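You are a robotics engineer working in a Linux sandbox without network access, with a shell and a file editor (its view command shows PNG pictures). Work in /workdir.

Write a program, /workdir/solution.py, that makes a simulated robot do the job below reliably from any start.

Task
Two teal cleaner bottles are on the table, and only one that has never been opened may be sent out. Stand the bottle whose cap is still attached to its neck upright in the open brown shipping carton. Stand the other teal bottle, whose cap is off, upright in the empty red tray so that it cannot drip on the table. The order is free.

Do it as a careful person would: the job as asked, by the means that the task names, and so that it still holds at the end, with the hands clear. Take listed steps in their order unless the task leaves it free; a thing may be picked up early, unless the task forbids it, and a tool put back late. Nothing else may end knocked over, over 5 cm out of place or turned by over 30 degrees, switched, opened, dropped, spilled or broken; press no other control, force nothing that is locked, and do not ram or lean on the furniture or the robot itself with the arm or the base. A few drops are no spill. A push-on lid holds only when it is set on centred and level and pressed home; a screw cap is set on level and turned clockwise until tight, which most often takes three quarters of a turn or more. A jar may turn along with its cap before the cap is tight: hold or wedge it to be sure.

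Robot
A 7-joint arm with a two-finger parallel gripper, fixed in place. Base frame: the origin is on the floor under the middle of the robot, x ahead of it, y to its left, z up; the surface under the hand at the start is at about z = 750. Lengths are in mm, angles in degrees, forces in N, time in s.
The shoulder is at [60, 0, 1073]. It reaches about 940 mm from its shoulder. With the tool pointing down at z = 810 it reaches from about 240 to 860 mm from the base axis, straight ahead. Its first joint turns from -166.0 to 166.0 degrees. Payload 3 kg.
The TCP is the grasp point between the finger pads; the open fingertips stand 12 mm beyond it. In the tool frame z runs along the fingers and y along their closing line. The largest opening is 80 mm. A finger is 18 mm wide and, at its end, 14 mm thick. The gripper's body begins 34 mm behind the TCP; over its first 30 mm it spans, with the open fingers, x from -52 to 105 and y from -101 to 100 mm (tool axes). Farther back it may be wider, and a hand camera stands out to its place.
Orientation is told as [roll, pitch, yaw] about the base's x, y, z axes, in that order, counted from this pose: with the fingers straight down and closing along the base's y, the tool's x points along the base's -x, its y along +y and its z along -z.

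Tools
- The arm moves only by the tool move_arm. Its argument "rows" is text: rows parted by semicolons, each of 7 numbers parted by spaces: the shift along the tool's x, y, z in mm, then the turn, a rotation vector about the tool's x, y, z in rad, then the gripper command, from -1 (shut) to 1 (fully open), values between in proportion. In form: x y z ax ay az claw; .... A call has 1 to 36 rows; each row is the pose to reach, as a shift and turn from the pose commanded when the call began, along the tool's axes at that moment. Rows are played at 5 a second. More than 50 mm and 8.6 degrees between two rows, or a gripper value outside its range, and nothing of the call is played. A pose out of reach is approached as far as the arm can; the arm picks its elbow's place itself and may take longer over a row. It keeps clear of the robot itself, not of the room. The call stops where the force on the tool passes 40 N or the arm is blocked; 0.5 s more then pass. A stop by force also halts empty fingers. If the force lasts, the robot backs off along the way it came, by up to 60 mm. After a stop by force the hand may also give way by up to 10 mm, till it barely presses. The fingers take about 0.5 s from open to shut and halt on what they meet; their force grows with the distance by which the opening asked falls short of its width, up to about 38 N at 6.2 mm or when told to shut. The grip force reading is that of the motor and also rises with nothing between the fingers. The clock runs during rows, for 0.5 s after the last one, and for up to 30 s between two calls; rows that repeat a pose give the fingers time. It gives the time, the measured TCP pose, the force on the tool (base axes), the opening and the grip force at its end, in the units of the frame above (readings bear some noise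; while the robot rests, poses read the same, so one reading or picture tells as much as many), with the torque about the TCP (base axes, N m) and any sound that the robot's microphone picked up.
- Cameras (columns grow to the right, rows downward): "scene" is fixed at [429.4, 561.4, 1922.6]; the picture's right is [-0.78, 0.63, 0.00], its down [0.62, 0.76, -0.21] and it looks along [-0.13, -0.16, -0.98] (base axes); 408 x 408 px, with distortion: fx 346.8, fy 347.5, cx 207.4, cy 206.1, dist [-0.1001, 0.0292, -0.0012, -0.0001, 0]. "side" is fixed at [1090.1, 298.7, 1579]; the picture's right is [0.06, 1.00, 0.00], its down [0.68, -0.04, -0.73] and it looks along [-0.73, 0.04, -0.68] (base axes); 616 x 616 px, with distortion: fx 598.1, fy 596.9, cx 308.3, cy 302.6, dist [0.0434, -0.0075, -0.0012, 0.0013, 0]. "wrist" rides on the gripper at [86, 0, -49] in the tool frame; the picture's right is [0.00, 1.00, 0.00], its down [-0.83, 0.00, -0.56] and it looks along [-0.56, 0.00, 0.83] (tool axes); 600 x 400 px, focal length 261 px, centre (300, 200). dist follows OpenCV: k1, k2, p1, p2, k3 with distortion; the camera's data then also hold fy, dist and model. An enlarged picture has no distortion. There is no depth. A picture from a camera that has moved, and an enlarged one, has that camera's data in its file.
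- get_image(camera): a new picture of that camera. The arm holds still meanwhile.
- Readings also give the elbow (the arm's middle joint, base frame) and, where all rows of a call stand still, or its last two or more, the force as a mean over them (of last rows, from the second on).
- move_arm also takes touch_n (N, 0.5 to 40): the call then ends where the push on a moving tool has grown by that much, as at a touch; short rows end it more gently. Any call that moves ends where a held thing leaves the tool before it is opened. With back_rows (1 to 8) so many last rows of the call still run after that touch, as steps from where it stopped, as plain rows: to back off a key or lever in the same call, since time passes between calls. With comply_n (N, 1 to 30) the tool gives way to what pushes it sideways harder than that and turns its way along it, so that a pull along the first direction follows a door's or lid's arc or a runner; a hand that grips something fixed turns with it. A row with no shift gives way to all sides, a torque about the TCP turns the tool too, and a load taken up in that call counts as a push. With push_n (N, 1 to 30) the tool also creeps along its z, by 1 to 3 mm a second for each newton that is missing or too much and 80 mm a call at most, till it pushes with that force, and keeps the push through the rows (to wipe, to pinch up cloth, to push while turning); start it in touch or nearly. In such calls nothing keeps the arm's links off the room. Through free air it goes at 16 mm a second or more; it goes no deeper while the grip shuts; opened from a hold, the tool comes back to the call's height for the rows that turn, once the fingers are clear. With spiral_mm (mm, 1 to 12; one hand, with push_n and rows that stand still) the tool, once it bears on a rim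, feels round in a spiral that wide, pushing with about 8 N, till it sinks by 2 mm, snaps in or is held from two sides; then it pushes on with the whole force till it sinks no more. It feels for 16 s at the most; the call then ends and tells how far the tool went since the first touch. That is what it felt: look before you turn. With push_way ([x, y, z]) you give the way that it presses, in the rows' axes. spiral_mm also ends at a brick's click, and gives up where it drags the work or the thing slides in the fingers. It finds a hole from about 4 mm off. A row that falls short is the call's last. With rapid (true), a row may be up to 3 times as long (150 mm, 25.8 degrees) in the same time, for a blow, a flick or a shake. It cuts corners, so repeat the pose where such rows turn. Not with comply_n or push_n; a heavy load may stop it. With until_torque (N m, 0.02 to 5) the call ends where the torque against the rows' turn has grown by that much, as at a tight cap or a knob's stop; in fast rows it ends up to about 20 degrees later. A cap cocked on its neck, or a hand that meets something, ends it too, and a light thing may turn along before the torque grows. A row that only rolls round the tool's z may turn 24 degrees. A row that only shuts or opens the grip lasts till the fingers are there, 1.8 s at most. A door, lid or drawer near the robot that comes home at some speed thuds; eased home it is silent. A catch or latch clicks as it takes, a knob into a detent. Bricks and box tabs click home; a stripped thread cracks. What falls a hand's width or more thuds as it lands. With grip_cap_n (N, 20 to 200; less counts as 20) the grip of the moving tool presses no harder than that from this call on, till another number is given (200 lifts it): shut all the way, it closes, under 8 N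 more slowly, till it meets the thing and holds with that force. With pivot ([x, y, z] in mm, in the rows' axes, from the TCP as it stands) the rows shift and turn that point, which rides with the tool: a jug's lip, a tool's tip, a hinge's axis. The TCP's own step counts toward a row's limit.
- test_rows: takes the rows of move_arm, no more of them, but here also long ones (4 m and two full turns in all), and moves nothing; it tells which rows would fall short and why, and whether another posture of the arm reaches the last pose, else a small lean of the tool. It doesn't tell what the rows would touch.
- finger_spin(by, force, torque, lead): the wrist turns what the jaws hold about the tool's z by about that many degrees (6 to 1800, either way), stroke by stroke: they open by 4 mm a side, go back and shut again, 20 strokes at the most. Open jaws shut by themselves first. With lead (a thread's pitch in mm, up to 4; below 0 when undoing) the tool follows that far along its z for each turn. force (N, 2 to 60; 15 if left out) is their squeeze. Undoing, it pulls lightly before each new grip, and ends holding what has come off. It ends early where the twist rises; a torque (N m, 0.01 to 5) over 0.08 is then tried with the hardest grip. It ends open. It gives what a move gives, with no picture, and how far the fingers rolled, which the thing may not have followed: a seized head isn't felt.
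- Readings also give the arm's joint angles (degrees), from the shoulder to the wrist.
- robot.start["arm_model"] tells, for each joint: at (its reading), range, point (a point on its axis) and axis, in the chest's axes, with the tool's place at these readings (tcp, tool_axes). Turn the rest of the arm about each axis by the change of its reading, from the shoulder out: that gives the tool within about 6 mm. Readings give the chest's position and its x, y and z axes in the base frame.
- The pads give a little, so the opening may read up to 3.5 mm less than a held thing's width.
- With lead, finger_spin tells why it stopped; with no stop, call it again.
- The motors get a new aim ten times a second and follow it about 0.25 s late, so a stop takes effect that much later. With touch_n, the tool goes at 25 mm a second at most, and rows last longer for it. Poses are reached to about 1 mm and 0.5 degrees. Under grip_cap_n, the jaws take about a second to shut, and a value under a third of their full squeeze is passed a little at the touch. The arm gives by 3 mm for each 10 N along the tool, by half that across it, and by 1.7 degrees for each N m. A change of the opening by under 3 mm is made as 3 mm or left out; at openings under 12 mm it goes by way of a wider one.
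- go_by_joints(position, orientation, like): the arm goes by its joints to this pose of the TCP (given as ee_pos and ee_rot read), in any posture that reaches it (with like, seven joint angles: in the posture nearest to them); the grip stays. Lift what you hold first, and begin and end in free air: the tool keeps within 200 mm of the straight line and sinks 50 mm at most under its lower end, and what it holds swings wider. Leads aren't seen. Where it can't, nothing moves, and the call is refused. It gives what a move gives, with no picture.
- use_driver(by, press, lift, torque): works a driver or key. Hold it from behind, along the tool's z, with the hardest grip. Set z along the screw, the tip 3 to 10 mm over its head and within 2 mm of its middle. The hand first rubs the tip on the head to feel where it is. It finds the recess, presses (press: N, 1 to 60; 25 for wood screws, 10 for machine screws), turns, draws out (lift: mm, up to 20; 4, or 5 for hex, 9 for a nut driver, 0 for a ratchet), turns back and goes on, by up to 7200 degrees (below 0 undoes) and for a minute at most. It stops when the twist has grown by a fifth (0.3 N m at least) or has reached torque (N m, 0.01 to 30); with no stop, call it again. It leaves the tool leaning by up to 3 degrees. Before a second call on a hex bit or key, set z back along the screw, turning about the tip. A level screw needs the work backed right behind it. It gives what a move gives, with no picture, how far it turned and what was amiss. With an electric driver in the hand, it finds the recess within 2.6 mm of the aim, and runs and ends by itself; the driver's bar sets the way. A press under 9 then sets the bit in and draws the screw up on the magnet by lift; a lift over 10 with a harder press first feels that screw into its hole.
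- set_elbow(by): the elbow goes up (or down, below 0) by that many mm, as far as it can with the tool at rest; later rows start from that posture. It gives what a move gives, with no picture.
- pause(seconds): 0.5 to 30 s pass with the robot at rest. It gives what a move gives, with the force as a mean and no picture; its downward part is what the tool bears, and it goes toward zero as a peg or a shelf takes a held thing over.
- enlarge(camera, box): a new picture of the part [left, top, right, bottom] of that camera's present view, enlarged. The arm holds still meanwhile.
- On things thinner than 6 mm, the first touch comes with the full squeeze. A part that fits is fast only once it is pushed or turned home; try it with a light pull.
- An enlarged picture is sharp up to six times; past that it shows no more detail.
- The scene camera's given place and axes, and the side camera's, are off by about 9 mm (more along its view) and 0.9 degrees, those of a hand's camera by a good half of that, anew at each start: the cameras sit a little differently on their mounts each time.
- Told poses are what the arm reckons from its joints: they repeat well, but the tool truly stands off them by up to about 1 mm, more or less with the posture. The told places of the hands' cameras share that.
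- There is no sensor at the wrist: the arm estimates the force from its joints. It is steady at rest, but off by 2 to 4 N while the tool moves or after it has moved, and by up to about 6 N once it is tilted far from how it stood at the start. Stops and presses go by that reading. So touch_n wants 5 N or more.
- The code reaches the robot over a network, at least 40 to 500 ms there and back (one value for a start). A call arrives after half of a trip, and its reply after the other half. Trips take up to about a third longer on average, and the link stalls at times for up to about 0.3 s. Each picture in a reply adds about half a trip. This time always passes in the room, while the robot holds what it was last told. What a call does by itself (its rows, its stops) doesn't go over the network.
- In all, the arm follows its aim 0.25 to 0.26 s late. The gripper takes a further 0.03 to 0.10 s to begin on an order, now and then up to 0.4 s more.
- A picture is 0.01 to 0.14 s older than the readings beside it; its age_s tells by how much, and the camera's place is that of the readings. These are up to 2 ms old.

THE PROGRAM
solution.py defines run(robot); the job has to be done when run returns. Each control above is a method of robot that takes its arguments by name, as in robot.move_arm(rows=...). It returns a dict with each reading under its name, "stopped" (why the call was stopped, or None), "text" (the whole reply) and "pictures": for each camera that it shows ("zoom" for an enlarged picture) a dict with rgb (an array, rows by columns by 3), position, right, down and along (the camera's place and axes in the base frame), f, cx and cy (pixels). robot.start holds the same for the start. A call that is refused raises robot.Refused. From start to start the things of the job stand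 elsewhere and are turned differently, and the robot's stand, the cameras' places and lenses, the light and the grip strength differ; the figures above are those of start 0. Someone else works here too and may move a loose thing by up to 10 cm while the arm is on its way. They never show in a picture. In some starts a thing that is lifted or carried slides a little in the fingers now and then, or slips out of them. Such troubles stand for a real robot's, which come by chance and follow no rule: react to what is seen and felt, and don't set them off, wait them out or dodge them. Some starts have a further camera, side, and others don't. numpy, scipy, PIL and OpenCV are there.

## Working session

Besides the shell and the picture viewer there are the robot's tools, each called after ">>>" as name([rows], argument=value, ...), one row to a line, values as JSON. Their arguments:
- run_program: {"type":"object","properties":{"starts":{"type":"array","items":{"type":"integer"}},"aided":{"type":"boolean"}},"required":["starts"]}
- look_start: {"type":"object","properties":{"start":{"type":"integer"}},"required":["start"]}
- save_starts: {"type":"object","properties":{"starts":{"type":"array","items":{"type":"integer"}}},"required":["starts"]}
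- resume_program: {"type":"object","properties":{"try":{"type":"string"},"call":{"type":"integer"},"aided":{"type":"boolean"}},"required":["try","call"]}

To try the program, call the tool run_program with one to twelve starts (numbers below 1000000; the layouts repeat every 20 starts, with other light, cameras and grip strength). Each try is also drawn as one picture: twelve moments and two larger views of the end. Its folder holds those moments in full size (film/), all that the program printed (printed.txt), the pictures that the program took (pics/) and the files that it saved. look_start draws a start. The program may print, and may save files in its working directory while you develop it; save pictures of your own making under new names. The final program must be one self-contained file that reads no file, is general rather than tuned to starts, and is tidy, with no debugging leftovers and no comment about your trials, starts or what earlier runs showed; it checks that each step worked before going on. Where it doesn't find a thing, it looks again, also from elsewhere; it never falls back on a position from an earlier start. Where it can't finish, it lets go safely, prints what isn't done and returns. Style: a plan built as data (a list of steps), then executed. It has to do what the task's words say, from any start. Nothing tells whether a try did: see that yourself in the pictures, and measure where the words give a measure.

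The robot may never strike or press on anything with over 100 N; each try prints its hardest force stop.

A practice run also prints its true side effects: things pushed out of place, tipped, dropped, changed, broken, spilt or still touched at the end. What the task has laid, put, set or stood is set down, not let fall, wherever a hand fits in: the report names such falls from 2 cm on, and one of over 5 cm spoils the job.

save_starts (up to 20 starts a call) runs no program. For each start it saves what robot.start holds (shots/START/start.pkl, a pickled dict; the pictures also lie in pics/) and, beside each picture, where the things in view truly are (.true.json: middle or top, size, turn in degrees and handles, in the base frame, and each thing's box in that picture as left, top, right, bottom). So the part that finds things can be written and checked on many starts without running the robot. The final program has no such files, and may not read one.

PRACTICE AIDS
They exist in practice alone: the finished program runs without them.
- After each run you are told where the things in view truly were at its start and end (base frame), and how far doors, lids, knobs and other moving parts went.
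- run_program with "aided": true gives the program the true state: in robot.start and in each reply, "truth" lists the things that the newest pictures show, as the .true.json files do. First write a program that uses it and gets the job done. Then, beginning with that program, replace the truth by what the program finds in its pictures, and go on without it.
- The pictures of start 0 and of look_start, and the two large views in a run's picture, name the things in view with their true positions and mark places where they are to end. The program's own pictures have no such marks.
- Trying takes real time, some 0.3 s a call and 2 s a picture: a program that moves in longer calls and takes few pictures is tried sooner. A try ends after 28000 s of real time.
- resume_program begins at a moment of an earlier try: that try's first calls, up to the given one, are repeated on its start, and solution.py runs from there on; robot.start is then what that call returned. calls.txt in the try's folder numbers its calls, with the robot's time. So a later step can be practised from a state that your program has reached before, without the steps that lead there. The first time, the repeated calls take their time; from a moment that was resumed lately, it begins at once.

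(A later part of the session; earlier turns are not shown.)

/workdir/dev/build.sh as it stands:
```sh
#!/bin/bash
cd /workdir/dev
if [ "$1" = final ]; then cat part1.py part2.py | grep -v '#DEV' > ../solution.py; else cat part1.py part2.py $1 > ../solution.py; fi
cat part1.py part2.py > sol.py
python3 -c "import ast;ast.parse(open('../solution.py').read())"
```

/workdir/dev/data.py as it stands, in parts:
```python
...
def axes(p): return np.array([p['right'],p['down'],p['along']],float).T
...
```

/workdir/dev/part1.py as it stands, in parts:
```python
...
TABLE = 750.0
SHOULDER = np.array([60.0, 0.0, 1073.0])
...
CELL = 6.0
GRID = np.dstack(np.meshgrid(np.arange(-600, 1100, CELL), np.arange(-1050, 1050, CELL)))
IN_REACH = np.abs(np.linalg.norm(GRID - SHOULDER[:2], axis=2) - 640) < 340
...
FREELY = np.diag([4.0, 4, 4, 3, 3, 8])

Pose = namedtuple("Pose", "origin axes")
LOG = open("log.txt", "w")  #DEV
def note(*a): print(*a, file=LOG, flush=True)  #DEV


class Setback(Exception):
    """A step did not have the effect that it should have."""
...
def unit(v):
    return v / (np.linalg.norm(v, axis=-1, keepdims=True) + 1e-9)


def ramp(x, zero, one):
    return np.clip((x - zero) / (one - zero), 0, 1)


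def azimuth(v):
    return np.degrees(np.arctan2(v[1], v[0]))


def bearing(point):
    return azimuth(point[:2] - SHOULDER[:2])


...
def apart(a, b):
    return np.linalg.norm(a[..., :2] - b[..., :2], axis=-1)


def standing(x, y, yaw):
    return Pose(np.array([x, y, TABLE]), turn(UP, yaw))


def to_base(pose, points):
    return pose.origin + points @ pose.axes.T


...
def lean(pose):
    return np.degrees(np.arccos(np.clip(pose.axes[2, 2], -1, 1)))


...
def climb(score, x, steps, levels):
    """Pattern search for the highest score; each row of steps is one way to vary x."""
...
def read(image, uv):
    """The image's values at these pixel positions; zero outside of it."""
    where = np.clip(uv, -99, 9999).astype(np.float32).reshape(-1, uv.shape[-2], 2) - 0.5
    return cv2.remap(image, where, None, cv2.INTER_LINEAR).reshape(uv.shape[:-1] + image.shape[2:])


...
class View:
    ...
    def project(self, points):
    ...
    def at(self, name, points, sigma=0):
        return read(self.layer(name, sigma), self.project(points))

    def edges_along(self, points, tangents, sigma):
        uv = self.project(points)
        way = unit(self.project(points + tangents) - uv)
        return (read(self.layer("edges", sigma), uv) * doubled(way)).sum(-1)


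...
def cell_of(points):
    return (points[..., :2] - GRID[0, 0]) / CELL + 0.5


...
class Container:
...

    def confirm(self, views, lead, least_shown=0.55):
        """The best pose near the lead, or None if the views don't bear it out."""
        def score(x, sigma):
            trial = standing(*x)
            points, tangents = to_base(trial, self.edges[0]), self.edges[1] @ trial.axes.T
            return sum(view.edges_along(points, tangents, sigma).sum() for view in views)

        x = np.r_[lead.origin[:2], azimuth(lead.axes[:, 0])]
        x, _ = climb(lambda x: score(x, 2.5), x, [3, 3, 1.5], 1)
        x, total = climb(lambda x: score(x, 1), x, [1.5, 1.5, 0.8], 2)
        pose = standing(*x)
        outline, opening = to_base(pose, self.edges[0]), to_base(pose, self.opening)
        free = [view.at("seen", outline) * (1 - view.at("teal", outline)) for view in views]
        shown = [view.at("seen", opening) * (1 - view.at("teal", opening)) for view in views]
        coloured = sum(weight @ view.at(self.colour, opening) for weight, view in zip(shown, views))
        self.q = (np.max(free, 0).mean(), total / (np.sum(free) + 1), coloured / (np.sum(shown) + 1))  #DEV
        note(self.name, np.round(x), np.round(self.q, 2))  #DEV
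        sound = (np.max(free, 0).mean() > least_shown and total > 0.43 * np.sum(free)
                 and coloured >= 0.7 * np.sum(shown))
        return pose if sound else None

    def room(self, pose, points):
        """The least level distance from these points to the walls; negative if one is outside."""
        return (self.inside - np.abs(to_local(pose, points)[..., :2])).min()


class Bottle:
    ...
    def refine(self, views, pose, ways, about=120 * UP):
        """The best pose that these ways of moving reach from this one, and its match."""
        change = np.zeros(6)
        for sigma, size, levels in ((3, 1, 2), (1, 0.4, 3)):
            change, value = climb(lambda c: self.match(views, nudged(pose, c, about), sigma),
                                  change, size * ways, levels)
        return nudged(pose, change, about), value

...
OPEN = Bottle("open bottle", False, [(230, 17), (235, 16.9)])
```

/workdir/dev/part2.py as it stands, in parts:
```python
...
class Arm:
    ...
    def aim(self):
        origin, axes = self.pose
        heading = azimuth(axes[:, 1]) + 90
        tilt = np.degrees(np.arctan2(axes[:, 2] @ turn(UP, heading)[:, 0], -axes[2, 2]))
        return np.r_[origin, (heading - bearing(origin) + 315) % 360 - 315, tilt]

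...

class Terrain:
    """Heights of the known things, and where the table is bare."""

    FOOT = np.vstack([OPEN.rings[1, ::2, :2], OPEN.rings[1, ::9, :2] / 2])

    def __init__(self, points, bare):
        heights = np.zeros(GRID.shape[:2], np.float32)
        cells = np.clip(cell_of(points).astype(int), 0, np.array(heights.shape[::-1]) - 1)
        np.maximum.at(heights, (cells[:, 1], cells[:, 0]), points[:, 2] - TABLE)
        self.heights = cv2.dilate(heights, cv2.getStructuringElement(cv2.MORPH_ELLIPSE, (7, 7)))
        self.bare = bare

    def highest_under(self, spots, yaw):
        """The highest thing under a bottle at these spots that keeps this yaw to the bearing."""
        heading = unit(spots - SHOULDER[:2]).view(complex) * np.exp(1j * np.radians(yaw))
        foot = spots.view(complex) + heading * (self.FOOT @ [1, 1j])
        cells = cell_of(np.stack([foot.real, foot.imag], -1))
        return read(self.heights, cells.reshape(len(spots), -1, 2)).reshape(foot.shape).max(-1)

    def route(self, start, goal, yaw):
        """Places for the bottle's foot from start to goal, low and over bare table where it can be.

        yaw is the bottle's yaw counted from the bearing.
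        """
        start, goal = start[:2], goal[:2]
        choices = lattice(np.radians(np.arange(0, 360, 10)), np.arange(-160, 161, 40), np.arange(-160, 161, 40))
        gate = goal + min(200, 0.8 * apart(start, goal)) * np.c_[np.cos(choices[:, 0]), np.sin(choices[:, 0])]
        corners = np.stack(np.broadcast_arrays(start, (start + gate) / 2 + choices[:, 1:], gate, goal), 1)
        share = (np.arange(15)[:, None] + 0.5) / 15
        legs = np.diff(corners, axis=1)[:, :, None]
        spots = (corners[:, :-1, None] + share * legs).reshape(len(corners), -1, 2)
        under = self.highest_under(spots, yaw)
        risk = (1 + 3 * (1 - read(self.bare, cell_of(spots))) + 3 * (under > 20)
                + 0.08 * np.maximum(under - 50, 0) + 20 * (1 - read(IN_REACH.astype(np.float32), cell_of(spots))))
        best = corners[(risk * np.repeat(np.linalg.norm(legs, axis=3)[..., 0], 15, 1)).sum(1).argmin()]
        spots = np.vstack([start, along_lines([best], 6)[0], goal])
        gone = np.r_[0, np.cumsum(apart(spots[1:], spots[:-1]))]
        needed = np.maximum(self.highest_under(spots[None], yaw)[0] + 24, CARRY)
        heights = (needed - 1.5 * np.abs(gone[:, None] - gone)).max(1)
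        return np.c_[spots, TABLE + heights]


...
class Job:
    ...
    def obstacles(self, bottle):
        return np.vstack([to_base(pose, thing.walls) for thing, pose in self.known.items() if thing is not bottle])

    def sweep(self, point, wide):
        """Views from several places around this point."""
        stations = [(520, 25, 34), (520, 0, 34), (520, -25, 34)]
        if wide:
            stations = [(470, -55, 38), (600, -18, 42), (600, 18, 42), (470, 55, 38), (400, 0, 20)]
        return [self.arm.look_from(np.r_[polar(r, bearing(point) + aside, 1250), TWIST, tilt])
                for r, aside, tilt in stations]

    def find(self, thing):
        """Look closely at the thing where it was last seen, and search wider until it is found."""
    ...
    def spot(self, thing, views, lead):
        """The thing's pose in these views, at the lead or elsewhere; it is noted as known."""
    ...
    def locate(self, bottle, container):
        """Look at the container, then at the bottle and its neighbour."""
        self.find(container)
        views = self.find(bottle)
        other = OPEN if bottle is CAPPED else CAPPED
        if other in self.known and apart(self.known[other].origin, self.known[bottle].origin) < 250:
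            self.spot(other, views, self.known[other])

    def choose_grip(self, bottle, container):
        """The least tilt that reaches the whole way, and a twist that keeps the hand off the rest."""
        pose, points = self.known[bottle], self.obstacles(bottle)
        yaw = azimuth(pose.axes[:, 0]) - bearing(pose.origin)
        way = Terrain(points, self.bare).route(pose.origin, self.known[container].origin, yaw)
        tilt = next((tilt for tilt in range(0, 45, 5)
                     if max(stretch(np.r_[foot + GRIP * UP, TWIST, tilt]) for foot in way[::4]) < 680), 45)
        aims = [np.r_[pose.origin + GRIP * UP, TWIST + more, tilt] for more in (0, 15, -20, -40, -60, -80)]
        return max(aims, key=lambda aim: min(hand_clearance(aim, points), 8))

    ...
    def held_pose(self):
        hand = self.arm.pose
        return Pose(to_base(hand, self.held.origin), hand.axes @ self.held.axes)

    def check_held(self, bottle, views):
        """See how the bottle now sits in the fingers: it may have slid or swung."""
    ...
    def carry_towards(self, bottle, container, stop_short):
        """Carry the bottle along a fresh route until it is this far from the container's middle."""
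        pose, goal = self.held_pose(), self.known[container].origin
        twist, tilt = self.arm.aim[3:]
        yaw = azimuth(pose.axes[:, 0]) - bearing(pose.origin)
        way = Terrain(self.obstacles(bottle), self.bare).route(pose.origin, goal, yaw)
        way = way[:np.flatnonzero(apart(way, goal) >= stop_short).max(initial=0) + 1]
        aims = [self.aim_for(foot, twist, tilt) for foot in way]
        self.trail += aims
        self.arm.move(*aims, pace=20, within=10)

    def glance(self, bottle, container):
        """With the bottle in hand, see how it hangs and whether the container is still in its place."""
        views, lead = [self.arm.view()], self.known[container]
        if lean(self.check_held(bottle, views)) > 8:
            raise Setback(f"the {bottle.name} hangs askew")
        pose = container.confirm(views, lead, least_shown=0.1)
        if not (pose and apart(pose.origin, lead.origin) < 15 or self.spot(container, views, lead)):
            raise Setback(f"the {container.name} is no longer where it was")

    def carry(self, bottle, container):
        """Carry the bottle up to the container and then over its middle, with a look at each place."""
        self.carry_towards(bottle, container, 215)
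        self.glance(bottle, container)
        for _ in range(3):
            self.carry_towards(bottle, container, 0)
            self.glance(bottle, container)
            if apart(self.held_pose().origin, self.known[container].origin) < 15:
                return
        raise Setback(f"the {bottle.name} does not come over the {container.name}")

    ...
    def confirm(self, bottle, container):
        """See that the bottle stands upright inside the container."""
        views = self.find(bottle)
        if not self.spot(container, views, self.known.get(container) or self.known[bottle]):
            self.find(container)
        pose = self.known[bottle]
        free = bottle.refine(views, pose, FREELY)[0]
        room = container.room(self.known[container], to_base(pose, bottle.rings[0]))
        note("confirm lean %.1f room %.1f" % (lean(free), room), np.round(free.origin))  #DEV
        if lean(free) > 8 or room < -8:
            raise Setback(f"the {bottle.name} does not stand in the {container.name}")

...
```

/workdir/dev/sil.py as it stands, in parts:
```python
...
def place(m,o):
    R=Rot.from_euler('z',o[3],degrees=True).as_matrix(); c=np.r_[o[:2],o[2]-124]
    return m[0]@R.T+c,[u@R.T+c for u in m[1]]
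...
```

```bash
cd /workdir/dev; python3 - <<'E'
s=open('part1.py').read()
old=s[s.index('    def confirm(self, views, lead, least_shown'):s.index('    def room(self')]
new='''    def fit(self, views, lead):
        """The best pose near the lead, with the shares of it that are in view, on edges and in colour."""
        def score(x, sigma):
            trial = standing(*x)
            points, tangents = to_base(trial, self.edges[0]), self.edges[1] @ trial.axes.T
            return sum(weight @ view.edges_along(points, tangents, sigma) for weight, view in zip(free, views))

        free = [view.unhidden(to_base(lead, self.edges[0])) for view in views]
        x = np.r_[lead.origin[:2], azimuth(lead.axes[:, 0])]
        x, _ = climb(lambda x: score(x, 2.5), x, [3, 3, 1.5], 1)
        x, total = climb(lambda x: score(x, 1), x, [1.5, 1.5, 0.8], 2)
        opening = to_base(standing(*x), self.opening)
        shown = [view.unhidden(opening) for view in views]
        coloured = sum(weight @ view.at(self.colour, opening) for weight, view in zip(shown, views))
        note(self.name, np.round(x), np.round((np.max(free, 0).mean(), total / (np.sum(free) + 1), coloured / (np.sum(shown) + 1)), 2))  #DEV
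        return Fit(standing(*x), np.max(free, 0).mean(), total / (np.sum(free) + 1), coloured / (np.sum(shown) + 1))

    def confirm(self, views, lead):
        """The best pose near the lead, or None if the views don't bear it out."""
        fit = self.fit(views, lead)
        return fit.pose if fit.in_view > 0.5 and fit.on_edges > 0.43 and fit.in_colour > 0.7 else None

'''
s=s.replace(old,new)
s=s.replace('Pose = namedtuple("Pose", "origin axes")\n','Pose = namedtuple("Pose", "origin axes")\nFit = namedtuple("Fit", "pose in_view on_edges in_colour")\n')
s=s.replace('''    def edges_along(self, points, tangents, sigma):''','''    def hide(self, points):
        """From now on, leave out the part of the picture that these points span."""
        cv2.fillConvexPoly(self.layers["seen"], cv2.convexHull(self.project(points).astype(np.int32)), 0)

    def unhidden(self, points):
        return self.at("seen", points) * (1 - self.at("teal", points))

    def edges_along(self, points, tangents, sigma):''')
open('part1.py','w').write(s)
s=open('part2.py').read()
old=s[s.index('    def glance(self'):s.index('    def carry(self, bottle')]
new='''    def glance(self, bottle, container):
        """With the bottle in hand, see how it hangs and whether the container is still in its place."""
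        view, lead = self.arm.view(), self.known[container]
        pose = self.check_held(bottle, [view])
        if lean(pose) > 8:
            raise Setback(f"the {bottle.name} hangs askew")
        view.hide(to_base(pose, bottle.walls))
        fit = container.fit([view], lead)
        in_place = fit.on_edges > 0.43 and apart(fit.pose.origin, lead.origin) < 15
        if fit.in_view > 0.25 and not in_place and not self.spot(container, [view], lead):
            raise Setback(f"the {container.name} is no longer where it was")

'''
s=s.replace(old,new)
old=s[s.index('        views = self.find(bottle)\n        if not self.spot(container'):s.index('        room = container.room')]
new='''        [view] = self.find(bottle)
        pose = self.known[bottle]
        free = bottle.refine([view], pose, FREELY)[0]
        view.hide(to_base(pose, bottle.walls))
        if not self.spot(container, [view], self.known.get(container, pose)):
            self.find(container)
'''
s=s.replace(old,new)
old=s[s.index('class Terrain:'):s.index('    def highest_under')]
new='''class Terrain:
    """Heights of the known things, and what a fall would risk at each place."""

    FOOT = np.vstack([OPEN.rings[1, ::2, :2], OPEN.rings[1, ::9, :2] / 2])

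    def __init__(self, points, bare, on_table):
        heights = np.zeros(GRID.shape[:2], np.float32)
        cells = np.clip(cell_of(points).astype(int), 0, np.array(heights.shape[::-1]) - 1)
        np.maximum.at(heights, (cells[:, 1], cells[:, 0]), points[:, 2] - TABLE)
        self.heights = cv2.dilate(heights, cv2.getStructuringElement(cv2.MORPH_ELLIPSE, (7, 7)))
        # The table surely spans the places where things stand, and runs on behind them.
        behind = on_table[:, :2] + 200 * unit(on_table[:, :2].mean(0) - SHOULDER[:2])
        outline = cv2.convexHull(cell_of(np.vstack([on_table[:, :2], behind])).astype(np.int32))
        table = cv2.fillConvexPoly(np.zeros(heights.shape, np.uint8), outline, 1) * IN_REACH
        inland = CELL * cv2.distanceTransform(table, cv2.DIST_L2, 3)
        self.risk = 1 + 3 * (1 - bare) + 2 * ramp(inland, 150, 50) + 100 * ramp(inland, 45, 0)

'''
s=s.replace(old,new)
old=s[s.index('        risk = (1 + 3 * (1 - read(self.bare'):s.index('        best = corners[')]
new='''        risk = read(self.risk, cell_of(spots)) + 3 * (under > 20) + 0.08 * np.maximum(under - 50, 0)
'''
s=s.replace(old,new)
s=s.replace('''    def sweep(self, point, wide):''','''    def route(self, bottle, pose, container):
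        """Places for the foot of the bottle from this pose to the middle of the container."""
        points = np.vstack([to_base(pose, thing.walls) for thing, pose in self.known.items()])
        terrain = Terrain(self.obstacles(bottle), self.bare, points[points[:, 2] < TABLE + 15])
        return terrain.route(pose.origin, self.known[container].origin, azimuth(pose.axes[:, 0]) - bearing(pose.origin))

    def sweep(self, point, wide):''')
s=s.replace('''        yaw = azimuth(pose.axes[:, 0]) - bearing(pose.origin)
        way = Terrain(points, self.bare).route(pose.origin, self.known[container].origin, yaw)
''','''        way = self.route(bottle, pose, container)
''')
s=s.replace('''        pose, goal = self.held_pose(), self.known[container].origin
        twist, tilt = self.arm.aim[3:]
        yaw = azimuth(pose.axes[:, 0]) - bearing(pose.origin)
        way = Terrain(self.obstacles(bottle), self.bare).route(pose.origin, goal, yaw)
''','''        way, goal = self.route(bottle, self.held_pose(), container), self.known[container].origin
        twist, tilt = self.arm.aim[3:]
''')
open('part2.py','w').write(s)
E
./build.sh; cat data.py; cat t2.py | head -60
```

```text
import pickle,glob,json,numpy as np,cv2
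def axes(p): return np.array([p['right'],p['down'],p['along']],float).T
def project(p,P):
    c=(np.asarray(P,float)-p['position'])@axes(p)
    x,y=c[...,0]/c[...,2],c[...,1]/c[...,2]
    if 'dist' in p:
        k1,k2,p1,p2,k3=p['dist']; r=x*x+y*y; s=1+k1*r+k2*r*r+k3*r**3
        x,y=x*s+2*p1*x*y+p2*(r+2*x*x),y*s+p1*(r+2*y*y)+2*p2*x*y
    return np.stack([p['f']*x+p['cx'],p.get('fy',p['f'])*y+p['cy']],-1)
def parse(tr):
    o={}
    bs=[t for t in tr if t['name']=='cleaner bottle']
    for t in tr:
        if 'top' in t: o['carton' if 'carton' in t['name'] else 'tray']=np.r_[t['top'][:2],750,t['yaw'],0]
    if len(bs)==2:
        for n,b in zip(('capped','open'),bs): o[n]=np.r_[b['centre'],b['yaw'],b['tilt']]
    return o
def runs(pat='../runs/00[347]_*/log.pkl'):
    for f in sorted(glob.glob(pat)):
        L=pickle.load(open(f,'rb')); o={}
        for l in L:
            o=dict(o); o.update(parse(l['truth'])); l['o']=o
        yield f.split('/')[-2],L
from t1 import *
M=pickle.load(open('mount4.pkl','rb'))
def one(a):
    name,L=a; T={}; m=M[name]
    for l in L: T.setdefault(l['tag'],l)
    V=[View(T[k]['pic'],True,m) for k in('cal0','cal1','cal2')]; o=T['cal2']['o']
    t=time.time(); F=standing_bottles(V); s='%-11s %.0fs'%(name[4:],time.time()-t)
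    for k,B in(('capped',CAPPED),('open',OPEN)):
        near=[f for f in F if apart(f[2].origin,o[k])<15]
        own=[f for f in near if f[1] is B]; oth=[f for f in near if f[1] is not B]
        if not own: s+=' | MISS'; continue
        f=own[0]; s+=' | %s m%.2f/%.2f sh%.2f'%(err(f[2],o[k]),f[0],oth[0][0] if oth else 0,B.mouth_shade(V,f[2]))
        v=[View(T[k+'_pre']['pic'],True,m)]; p,val=B.refine(v,f[2],ON_TABLE); d=hand(T[k+'_pre']).axes.T@(p.origin-np.r_[T[k+'_pre']['o'][k][:2],750])
        O=OPEN if B is CAPPED else CAPPED
        s+=' pre %4.1f,%4.1f m%.2f/%.2f sh%.2f'%(d[0],d[1],val,O.refine(v,p,ON_TABLE)[1],B.mouth_shade(v,p))
    far=[f[0] for f in F if min(apart(f[2].origin,o[k]) for k in('capped','open'))>=15]
    s+=' far %.2f'%max(far+[0])
    for C,k in((CARTON,'tray'),(TRAY,'carton')):
        v=[View(T[k]['pic'],True,m)]; p=C.refine(v,C.search(v)); 
        if apart(p.origin,o['carton' if C is CARTON else 'tray'])>20: s+=' %s'%np.round(C.q,1)
    return s
if __name__=='__main__':
    cv2.setNumThreads(1)
    with Pool(2) as p:
        for s in p.imap(one,runs()): print(s)
```

```bash
cd /workdir/dev; cat part1.py
```

```text
"""Stand the capped teal bottle in the brown carton and the open one in the red tray.

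The things are found by fitting their shapes to pictures of the hand camera, whose mount is
first measured on the finger pads. Each bottle is taken by its neck, carried low, set down by
touch and checked. Lengths are in mm, angles in degrees, all in the robot's base frame.
"""
from collections import namedtuple

import cv2
import numpy as np
from scipy.spatial.transform import Rotation

TABLE = 750.0
SHOULDER = np.array([60.0, 0.0, 1073.0])
X, Y, UP = np.eye(3)
CELL = 6.0
GRID = np.dstack(np.meshgrid(np.arange(-600, 1100, CELL), np.arange(-1050, 1050, CELL)))
IN_REACH = np.abs(np.linalg.norm(GRID - SHOULDER[:2], axis=2) - 640) < 340

ON_TABLE = np.diag([4.0, 4, 0, 0, 0, 12])[[0, 1, 5]]
FREELY = np.diag([4.0, 4, 4, 3, 3, 8])

Pose = namedtuple("Pose", "origin axes")
Fit = namedtuple("Fit", "pose in_view on_edges in_colour")
LOG = open("log.txt", "w")  #DEV
def note(*a): print(*a, file=LOG, flush=True)  #DEV


class Setback(Exception):
    """A step did not have the effect that it should have."""


# ---------------------------------------------------------------- geometry

def turn(axis, degrees):
    return Rotation.from_rotvec(np.radians(degrees) * np.asarray(axis, float)).as_matrix()


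def unit(v):
    return v / (np.linalg.norm(v, axis=-1, keepdims=True) + 1e-9)


def ramp(x, zero, one):
    return np.clip((x - zero) / (one - zero), 0, 1)


def azimuth(v):
    return np.degrees(np.arctan2(v[1], v[0]))


def bearing(point):
    return azimuth(point[:2] - SHOULDER[:2])


def radius(point):
    return np.linalg.norm(point[:2] - SHOULDER[:2])


def polar(r, angle, z):
    return np.r_[SHOULDER[:2] + r * turn(UP, angle)[:2, 0], z]


def apart(a, b):
    return np.linalg.norm(a[..., :2] - b[..., :2], axis=-1)


def standing(x, y, yaw):
    return Pose(np.array([x, y, TABLE]), turn(UP, yaw))


def to_base(pose, points):
    return pose.origin + points @ pose.axes.T


def to_local(pose, points):
    return (points - pose.origin) @ pose.axes


def lean(pose):
    return np.degrees(np.arccos(np.clip(pose.axes[2, 2], -1, 1)))


def nudged(pose, change, about):
    """The pose turned about one of its own points by change[3:], then shifted by change[:3]."""
    axes = turn(change[3:], 1) @ pose.axes
    return Pose(to_base(pose, about) + change[:3] - axes @ about, axes)


def along_lines(polylines, spacing):
    """Evenly spaced points on these polylines, and the direction of the line at each."""
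    points, tangents = [], []
    for corners in map(np.array, polylines):
        for a, b in zip(corners[:-1], corners[1:]):
            n = max(2, int(np.linalg.norm(b - a) / spacing))
            points.append(a + np.outer(np.arange(n) + 0.5, b - a) / n)
            tangents.append(np.tile(unit(b - a), (n, 1)))
    return np.vstack(points), np.vstack(tangents)


def lattice(*ranges):
    return np.stack(np.meshgrid(*ranges, indexing="ij"), -1).reshape(-1, len(ranges)).astype(float)


def climb(score, x, steps, levels):
    """Pattern search for the highest score; each row of steps is one way to vary x."""
    x, steps = np.array(x, float), np.array(steps, float)
    steps = np.diag(steps) if steps.ndim == 1 else steps
    best = score(x)
    for _ in range(levels):
        for _ in range(15):
            before = x
            for step in steps:
                for trial in (x + step, x - step):
                    value = score(trial)
                    if value > best:
                        x, best = trial, value
                        break
            if x is before:
                break
            value = score(2 * x - before)
            if value > best:
                x, best = 2 * x - before, value
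        steps = steps / 2
    return x, best


# ---------------------------------------------------------------- pictures

def blur(image, sigma):
    return cv2.GaussianBlur(image, (0, 0), sigma)


def read(image, uv):
    """The image's values at these pixel positions; zero outside of it."""
    where = np.clip(uv, -99, 9999).astype(np.float32).reshape(-1, uv.shape[-2], 2) - 0.5
    return cv2.remap(image, where, None, cv2.INTER_LINEAR).reshape(uv.shape[:-1] + image.shape[2:])


def doubled(way):
    """Code for the direction of a line, to be multiplied with an edge map."""
    x, y = way[..., 0], way[..., 1]
    return np.stack([y * y - x * x, -2 * x * y], -1)


def edge_map(rgb):
    """Strength and direction of the edges, evened out for the local contrast."""
    dx, dy = (cv2.Sobel(rgb, cv2.CV_32F, *order, scale=1 / 8) for order in ((1, 0), (0, 1)))
    xx, yy, xy = (dx * dx).sum(2), (dy * dy).sum(2), (dx * dy).sum(2)
    size = np.sqrt(xx + yy) + 1e-3
    return np.dstack([xx - yy, 2 * xy]) / (size * (2 * blur(size, 3) + 5))[..., None]


class View:
    """One picture with its camera, split into layers of colours and edges."""

    def __init__(self, picture, on_hand, mount=np.zeros(4)):
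        self.picture = picture
        rgb = blur(picture["rgb"].astype(np.float32), 0.6)
        r, g, b = cv2.split(rgb)
        hue, saturation, value = cv2.split(cv2.cvtColor(rgb, cv2.COLOR_RGB2HSV))
        hue = (hue + 90) % 360 - 90
        cyan = np.minimum(g, b) - r - 0.8 * np.maximum(b - g, 0) - 0.35 * np.maximum(g - b, 0)
        seen = np.pad(np.ones_like(value[4:-4, 4:-4]), 4)
        if on_hand:
            seen[260:, :230] = seen[260:, -230:] = 0
        self.layers = {
            "rgb": rgb,
            "value": value,
            "seen": seen,
            "edges": edge_map(rgb),
            "teal": ramp(cyan / (g + 12), 0.12, 0.32),
            "red": ramp(hue, -2, 4) * ramp(hue, 21, 15) * ramp(saturation, 0.45, 0.6),
            "brown": ramp(hue, 13, 19) * ramp(hue, 44, 36) * ramp(saturation, 0.2, 0.33),
            "bare": ramp(saturation, 0.32, 0.22) * ramp(value, 40, 70),
        }
        self.remount(mount)

    def remount(self, mount):
        """Correct the camera's told place by a shift in its own axes and a roll."""
        told = np.array([self.picture[key] for key in ("right", "down", "along")], float).T
        self.camera = Pose(self.picture["position"] + told @ mount[:3], told @ turn(UP, mount[3]))

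    def project(self, points):
        lens = self.picture
        local = to_local(self.camera, points)
        depth = np.maximum(local[..., 2], 1)
        x, y = local[..., 0] / depth, local[..., 1] / depth
        if "dist" in lens:
            k1, k2, p1, p2, k3 = lens["dist"]
            rr = np.minimum(x * x + y * y, 1)
            k = 1 + rr * (k1 + rr * (k2 + rr * k3))
            x, y = (x * k + 2 * p1 * x * y + p2 * (rr + 2 * x * x),
                    y * k + 2 * p2 * x * y + p1 * (rr + 2 * y * y))
        return np.stack([lens["f"] * x + lens["cx"], lens.get("fy", lens["f"]) * y + lens["cy"]], -1)

    def layer(self, name, sigma=0):
        if not sigma:
            return self.layers[name]
        if (name, sigma) not in self.layers:
            self.layers[name, sigma] = blur(self.layers[name], sigma)
        return self.layers[name, sigma]

    def at(self, name, points, sigma=0):
        return read(self.layer(name, sigma), self.project(points))

    def hide(self, points):
        """From now on, leave out the part of the picture that these points span."""
        cv2.fillConvexPoly(self.layers["seen"], cv2.convexHull(self.project(points).astype(np.int32)), 0)

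    def unhidden(self, points):
        return self.at("seen", points) * (1 - self.at("teal", points))

    def edges_along(self, points, tangents, sigma):
        uv = self.project(points)
        way = unit(self.project(points + tangents) - uv)
        return (read(self.layer("edges", sigma), uv) * doubled(way)).sum(-1)


def from_above(views, name, z):
    """Map of a layer on the level plane at z: the mean over the views that show each cell."""
    points = np.dstack([GRID, np.full(GRID.shape[:2], z)])
    total, count = 0, 0
    for view in views:
        seen = view.at("seen", points)[..., None]
        found = edge_map(view.at("rgb", points)) if name == "edges" else view.at(name, points)[..., None]
        total, count = total + seen * found, count + seen
    return np.squeeze(total / np.maximum(count, 1))


def cell_of(points):
    return (points[..., :2] - GRID[0, 0]) / CELL + 0.5


def correlate(image, offsets, weights):
    """For each cell of a map, the weighted mean of its values at these offsets (mm)."""
    cells = np.round(offsets[:, :2] / CELL).astype(int)
    half = np.abs(cells).max()
    kernel = np.zeros((2 * half + 1, 2 * half + 1), np.float32)
    np.add.at(kernel, (cells[:, 1] + half, cells[:, 0] + half), weights / len(cells))
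    return cv2.filter2D(image, -1, kernel, borderType=cv2.BORDER_CONSTANT)


def measure_mount(views, hand):
    """How the hand camera sits, from the outline of the open jaws' black pads.

    hand is the hand's pose in the last view. Returns the mount and the contrast along the outline.
    """
    pad = [(9.1, 42, 8), (9.1, 49.5, 8), (10, 49, -7), (-8.6, 48.8, -7), (-8.6, 43, -7)]
    points, tangents = along_lines([pad, [(x, -y, z) for x, y, z in pad[::-1]]], 1.5)
    points, tangents = to_base(hand, points), tangents @ hand.axes.T
    shade = np.mean([np.log((np.minimum(view.layer("value"), 130) + 20) / 150) for view in views], 0)
    view = views[-1]

    def contrast(image, shifted, gap):
        uv = view.project(shifted)
        out = unit(view.project(shifted + tangents) - uv)[..., ::-1] * [gap, -gap]
        return (read(image, uv + out) - read(image, uv - out)).mean(-1)

    def score(mount):
        view.remount(mount)
        return contrast(shade, points, 2)

    view.remount(np.zeros(4))
    shifts = lattice(np.arange(-21, 22, 1.5), np.arange(-21, 22, 1.5), np.arange(-30, 31, 2))
    coarse = contrast(blur(shade, 2), points - (shifts @ view.camera.axes.T)[:, None], 4)
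    shade = blur(shade, 1)
    return climb(score, np.r_[shifts[coarse.argmax()], 0], [1, 1, 1, 0.3], 4)


# ---------------------------------------------------------------- the things

class Container:
    """An open box of one colour, known by its half length and width, its height and its flaps."""

    def __init__(self, name, colour, length, width, height, flap=None):
        self.name, self.colour, self.height = name, colour, height
        self.inside = np.array([length - 5, width - 5])
        corners = np.array([(1, 1), (-1, 1), (-1, -1), (1, -1), (1, 1)]) * [length, width]
        edges = [np.c_[corners, np.full(5, height)]]
        self.level_edges = {height: along_lines(edges, CELL)}
        walls = [np.c_[corners, np.full(5, z)] for z in np.linspace(10, height, 4)]
        for side in (1, -1) if flap else ():
            hinge = np.array([(-length, side * width, height), (length, side * width, height)])
            out = np.array([0, side * flap[0], flap[1]])
            edges.append([hinge[0], hinge[0] + out, hinge[1] + out, hinge[1]])
            walls += [hinge + share * out for share in (0.25, 0.5, 0.75, 1)]
        if flap:
            self.level_edges[height + flap[1]] = along_lines([edge[1:3] for edge in edges[1:]], CELL)
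        self.edges = along_lines(edges, 8)
        self.walls = along_lines(walls, 10)[0]
        self.opening = lattice(np.linspace(-1, 1, 11), np.linspace(-1, 1, 7), [1]) * np.r_[self.inside - 6, height]

    def search(self, views):
        """The likeliest pose anywhere in reach."""
        colour = from_above(views, self.colour, TABLE + self.height)
        maps = {z: cv2.split(blur(from_above(views, "edges", TABLE + z), 1)) for z in self.level_edges}
        found = []
        for yaw in range(0, 180, 4):
            back = turn(UP, -yaw)
            score = 0
            for z, (points, tangents) in self.level_edges.items():
                for image, weights in zip(maps[z], doubled(tangents @ back).T):
                    score = score + correlate(image, points @ back, weights)
            score = (score + 0.2) * correlate(colour, self.opening @ back, 1.0) * IN_REACH
            found.append((score.max(), *GRID.reshape(-1, 2)[score.argmax()], yaw))
        return standing(*max(found)[1:]) if max(found)[0] > 0.1 else None

    def fit(self, views, lead):
        """The best pose near the lead, with the shares of it that are in view, on edges and in colour."""
        def score(x, sigma):
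            trial = standing(*x)
            points, tangents = to_base(trial, self.edges[0]), self.edges[1] @ trial.axes.T
            return sum(weight @ view.edges_along(points, tangents, sigma) for weight, view in zip(free, views))

        free = [view.unhidden(to_base(lead, self.edges[0])) for view in views]
        x = np.r_[lead.origin[:2], azimuth(lead.axes[:, 0])]
        x, _ = climb(lambda x: score(x, 2.5), x, [3, 3, 1.5], 1)
        x, total = climb(lambda x: score(x, 1), x, [1.5, 1.5, 0.8], 2)
        opening = to_base(standing(*x), self.opening)
        shown = [view.unhidden(opening) for view in views]
        coloured = sum(weight @ view.at(self.colour, opening) for weight, view in zip(shown, views))
        note(self.name, np.round(x), np.round((np.max(free, 0).mean(), total / (np.sum(free) + 1), coloured / (np.sum(shown) + 1)), 2))  #DEV
        return Fit(standing(*x), np.max(free, 0).mean(), total / (np.sum(free) + 1), coloured / (np.sum(shown) + 1))

    def confirm(self, views, lead):
        """The best pose near the lead, or None if the views don't bear it out."""
        fit = self.fit(views, lead)
        return fit.pose if fit.in_view > 0.5 and fit.on_edges > 0.43 and fit.in_colour > 0.7 else None

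    def room(self, pose, points):
        """The least level distance from these points to the walls; negative if one is outside."""
        return (self.inside - np.abs(to_local(pose, points)[..., :2])).min()


class Bottle:
    """A bottle made of rings: height, the two half widths, and how square the ring is."""

    BODY = [(0, 47, 28, 2.6), (10, 49.5, 30.2, 2.6), (45, 49.5, 30.2, 2.6), (80, 49.5, 30.2, 2.6),
            (115, 49.5, 30.2, 2.6), (150, 49.5, 30.2, 2.6), (161, 48.8, 29.9, 2.6), (172, 46, 28.6, 2.5),
            (185, 38, 25.4, 2.4), (200, 28.6, 22.3, 2.2), (212, 23, 20, 2), (224, 18.3, 18, 2)]

    def __init__(self, name, capped, top_rings):
        self.name, self.capped = name, capped
        z, a, b, n = np.array(self.BODY + [(z, r, r, 2) for z, r in top_rings]).T[..., None]
        angles = np.radians(np.arange(0, 360, 10))
        c, s = np.cos(angles), np.sin(angles)
        scale = (np.abs(c) ** n + np.abs(s) ** n) ** (-1 / n)
        self.rings = np.dstack([a * scale * c, b * scale * s, z + 0 * angles])
        self.around = (np.roll(self.rings, -1, 1) - np.roll(self.rings, 1, 1)) / 2
        self.normals = unit(np.cross(self.around, np.gradient(self.rings, axis=0)))
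        self.top, self.neck_width = z[-1, 0], 2 * a[-2, 0]
        self.walls = np.vstack([self.rings[:, ::2].reshape(-1, 3), self.rings[-1, ::2] + (251 - self.top) * UP])
        self.core = (self.rings[4::2, ::6] * [0.55, 0.8, 1]).reshape(-1, 3)

    def outline(self, eye):
        """Points where lines of sight from the eye graze the surface, with their normals."""
        both = np.dstack([self.rings, self.normals])
        facing = ((eye - self.rings) * self.normals).sum(2)
        found = []
        for a, b, p, q in ((facing, np.roll(facing, 1, 1), both, np.roll(both, 1, 1)),
                           (facing[1:], facing[:-1], both[1:], both[:-1])):
            cut = a * b < 0
            found.append(p[cut] + (q[cut] - p[cut]) * (a[cut] / (a[cut] - b[cut]))[:, None])
        return np.hsplit(np.vstack(found), 2)

    def match(self, views, pose, sigma):
        """How well the outline and the top rim lie on teal-backed edges."""
        total, count = 0, 0
        for view in views:
            points, normals = self.outline(to_local(pose, view.camera.origin))
            uv = view.project(to_base(pose, points))
            out = unit(view.project(to_base(pose, points + normals)) - uv)
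            teal, gap = view.layer("teal", sigma), (2 + sigma) * out
            step = read(teal, uv - gap) - read(teal, uv + gap)
            edge = -(read(view.layer("edges", sigma), uv) * doubled(out)).sum(1)
            rim = view.edges_along(to_base(pose, self.rings[-1]), unit(self.around[-1]) @ pose.axes.T, sigma)
            total += (edge + 0.5 * step).mean() + rim.mean()
            count += read(view.layer("seen"), uv).mean()
        return total / max(count, 1)

    def refine(self, views, pose, ways, about=120 * UP):
        """The best pose that these ways of moving reach from this one, and its match."""
        change = np.zeros(6)
        for sigma, size, levels in ((3, 1, 2), (1, 0.4, 3)):
            change, value = climb(lambda c: self.match(views, nudged(pose, c, about), sigma),
                                  change, size * ways, levels)
        return nudged(pose, change, about), value

    def filled(self, views, points):
        """The share of these points that the views show as teal."""
        seen = sum(view.at("seen", points).mean(-1) for view in views)
        teal = sum((view.at("seen", points) * view.at("teal", points, 1)).mean(-1) for view in views)
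        return teal / np.maximum(seen, 0.8)

    def mouth_shade(self, views, pose):
        """Brightness of the top over that of the shoulder: an open mouth is dark."""
        top = to_base(pose, self.rings[-1] * [0.6, 0.6, 1])
        shoulder = to_base(pose, self.rings[9])
        ratios = [np.median(view.at("value", top)) / (np.percentile(view.at("value", shoulder), 70) + 1)
                  for view in views if view.at("seen", top).min() > 0.5]
        return np.median(ratios) if ratios else np.nan

    def is_it(self, views, pose, value):
        """Whether this fit is good, and the top is what this bottle's top should be."""
        shade = self.mouth_shade(views, pose)
        note(self.name, np.round(pose.origin, 1), round(azimuth(pose.axes[:, 0])), round(lean(pose), 1), "match %.2f shade %.2f" % (value, shade))  #DEV
        return value > 0.78 and (shade > 0.62 if self.capped else shade < 0.7)

    def search(self, views):
        """Where this bottle stands upright in the views, or None."""
        spots = GRID[IN_REACH & (from_above(views, "teal", TABLE + 190) > 0.3)][:30000]
        if not len(spots):
            return None
        fill = self.filled(views, np.c_[spots, np.full(len(spots), TABLE)][:, None] + self.core)
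        fits = []
        while len(fits) < 10 and fill.max() > 0.55:
            spot = spots[fill.argmax()]
            fill[apart(spots, spot) < 18] = 0
            rough = [climb(lambda x: self.match(views, standing(*x), 4), [*spot, yaw], [6, 6, 20], 1)
                     for yaw in (0, 60, 120)]
            fits.append(self.refine(views, standing(*max(rough, key=lambda fit: fit[1])[0]), ON_TABLE))
            fill[apart(spots, fits[-1][0].origin) < 30] = 0
        fits.sort(key=lambda fit: -fit[1])
        return next((pose for pose, value in fits if self.is_it(views, pose, value)), None)

    def confirm(self, views, pose):
        """The best upright pose near this one, or None if the views don't bear it out."""
        pose, value = self.refine(views, standing(*pose.origin[:2], azimuth(pose.axes[:, 0])), ON_TABLE)
        return pose if self.is_it(views, pose, value) else None


CARTON = Container("brown carton", "brown", 119, 89, 100, flap=(38, 81))
TRAY = Container("red tray", "red", 130, 75, 50)
CAPPED = Bottle("capped bottle", True, [(228, 17.5), (229, 19.2), (236, 19.2), (243, 19.2), (250, 19.1), (252, 18.3)])
OPEN = Bottle("open bottle", False, [(230, 17), (235, 16.9)])
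```

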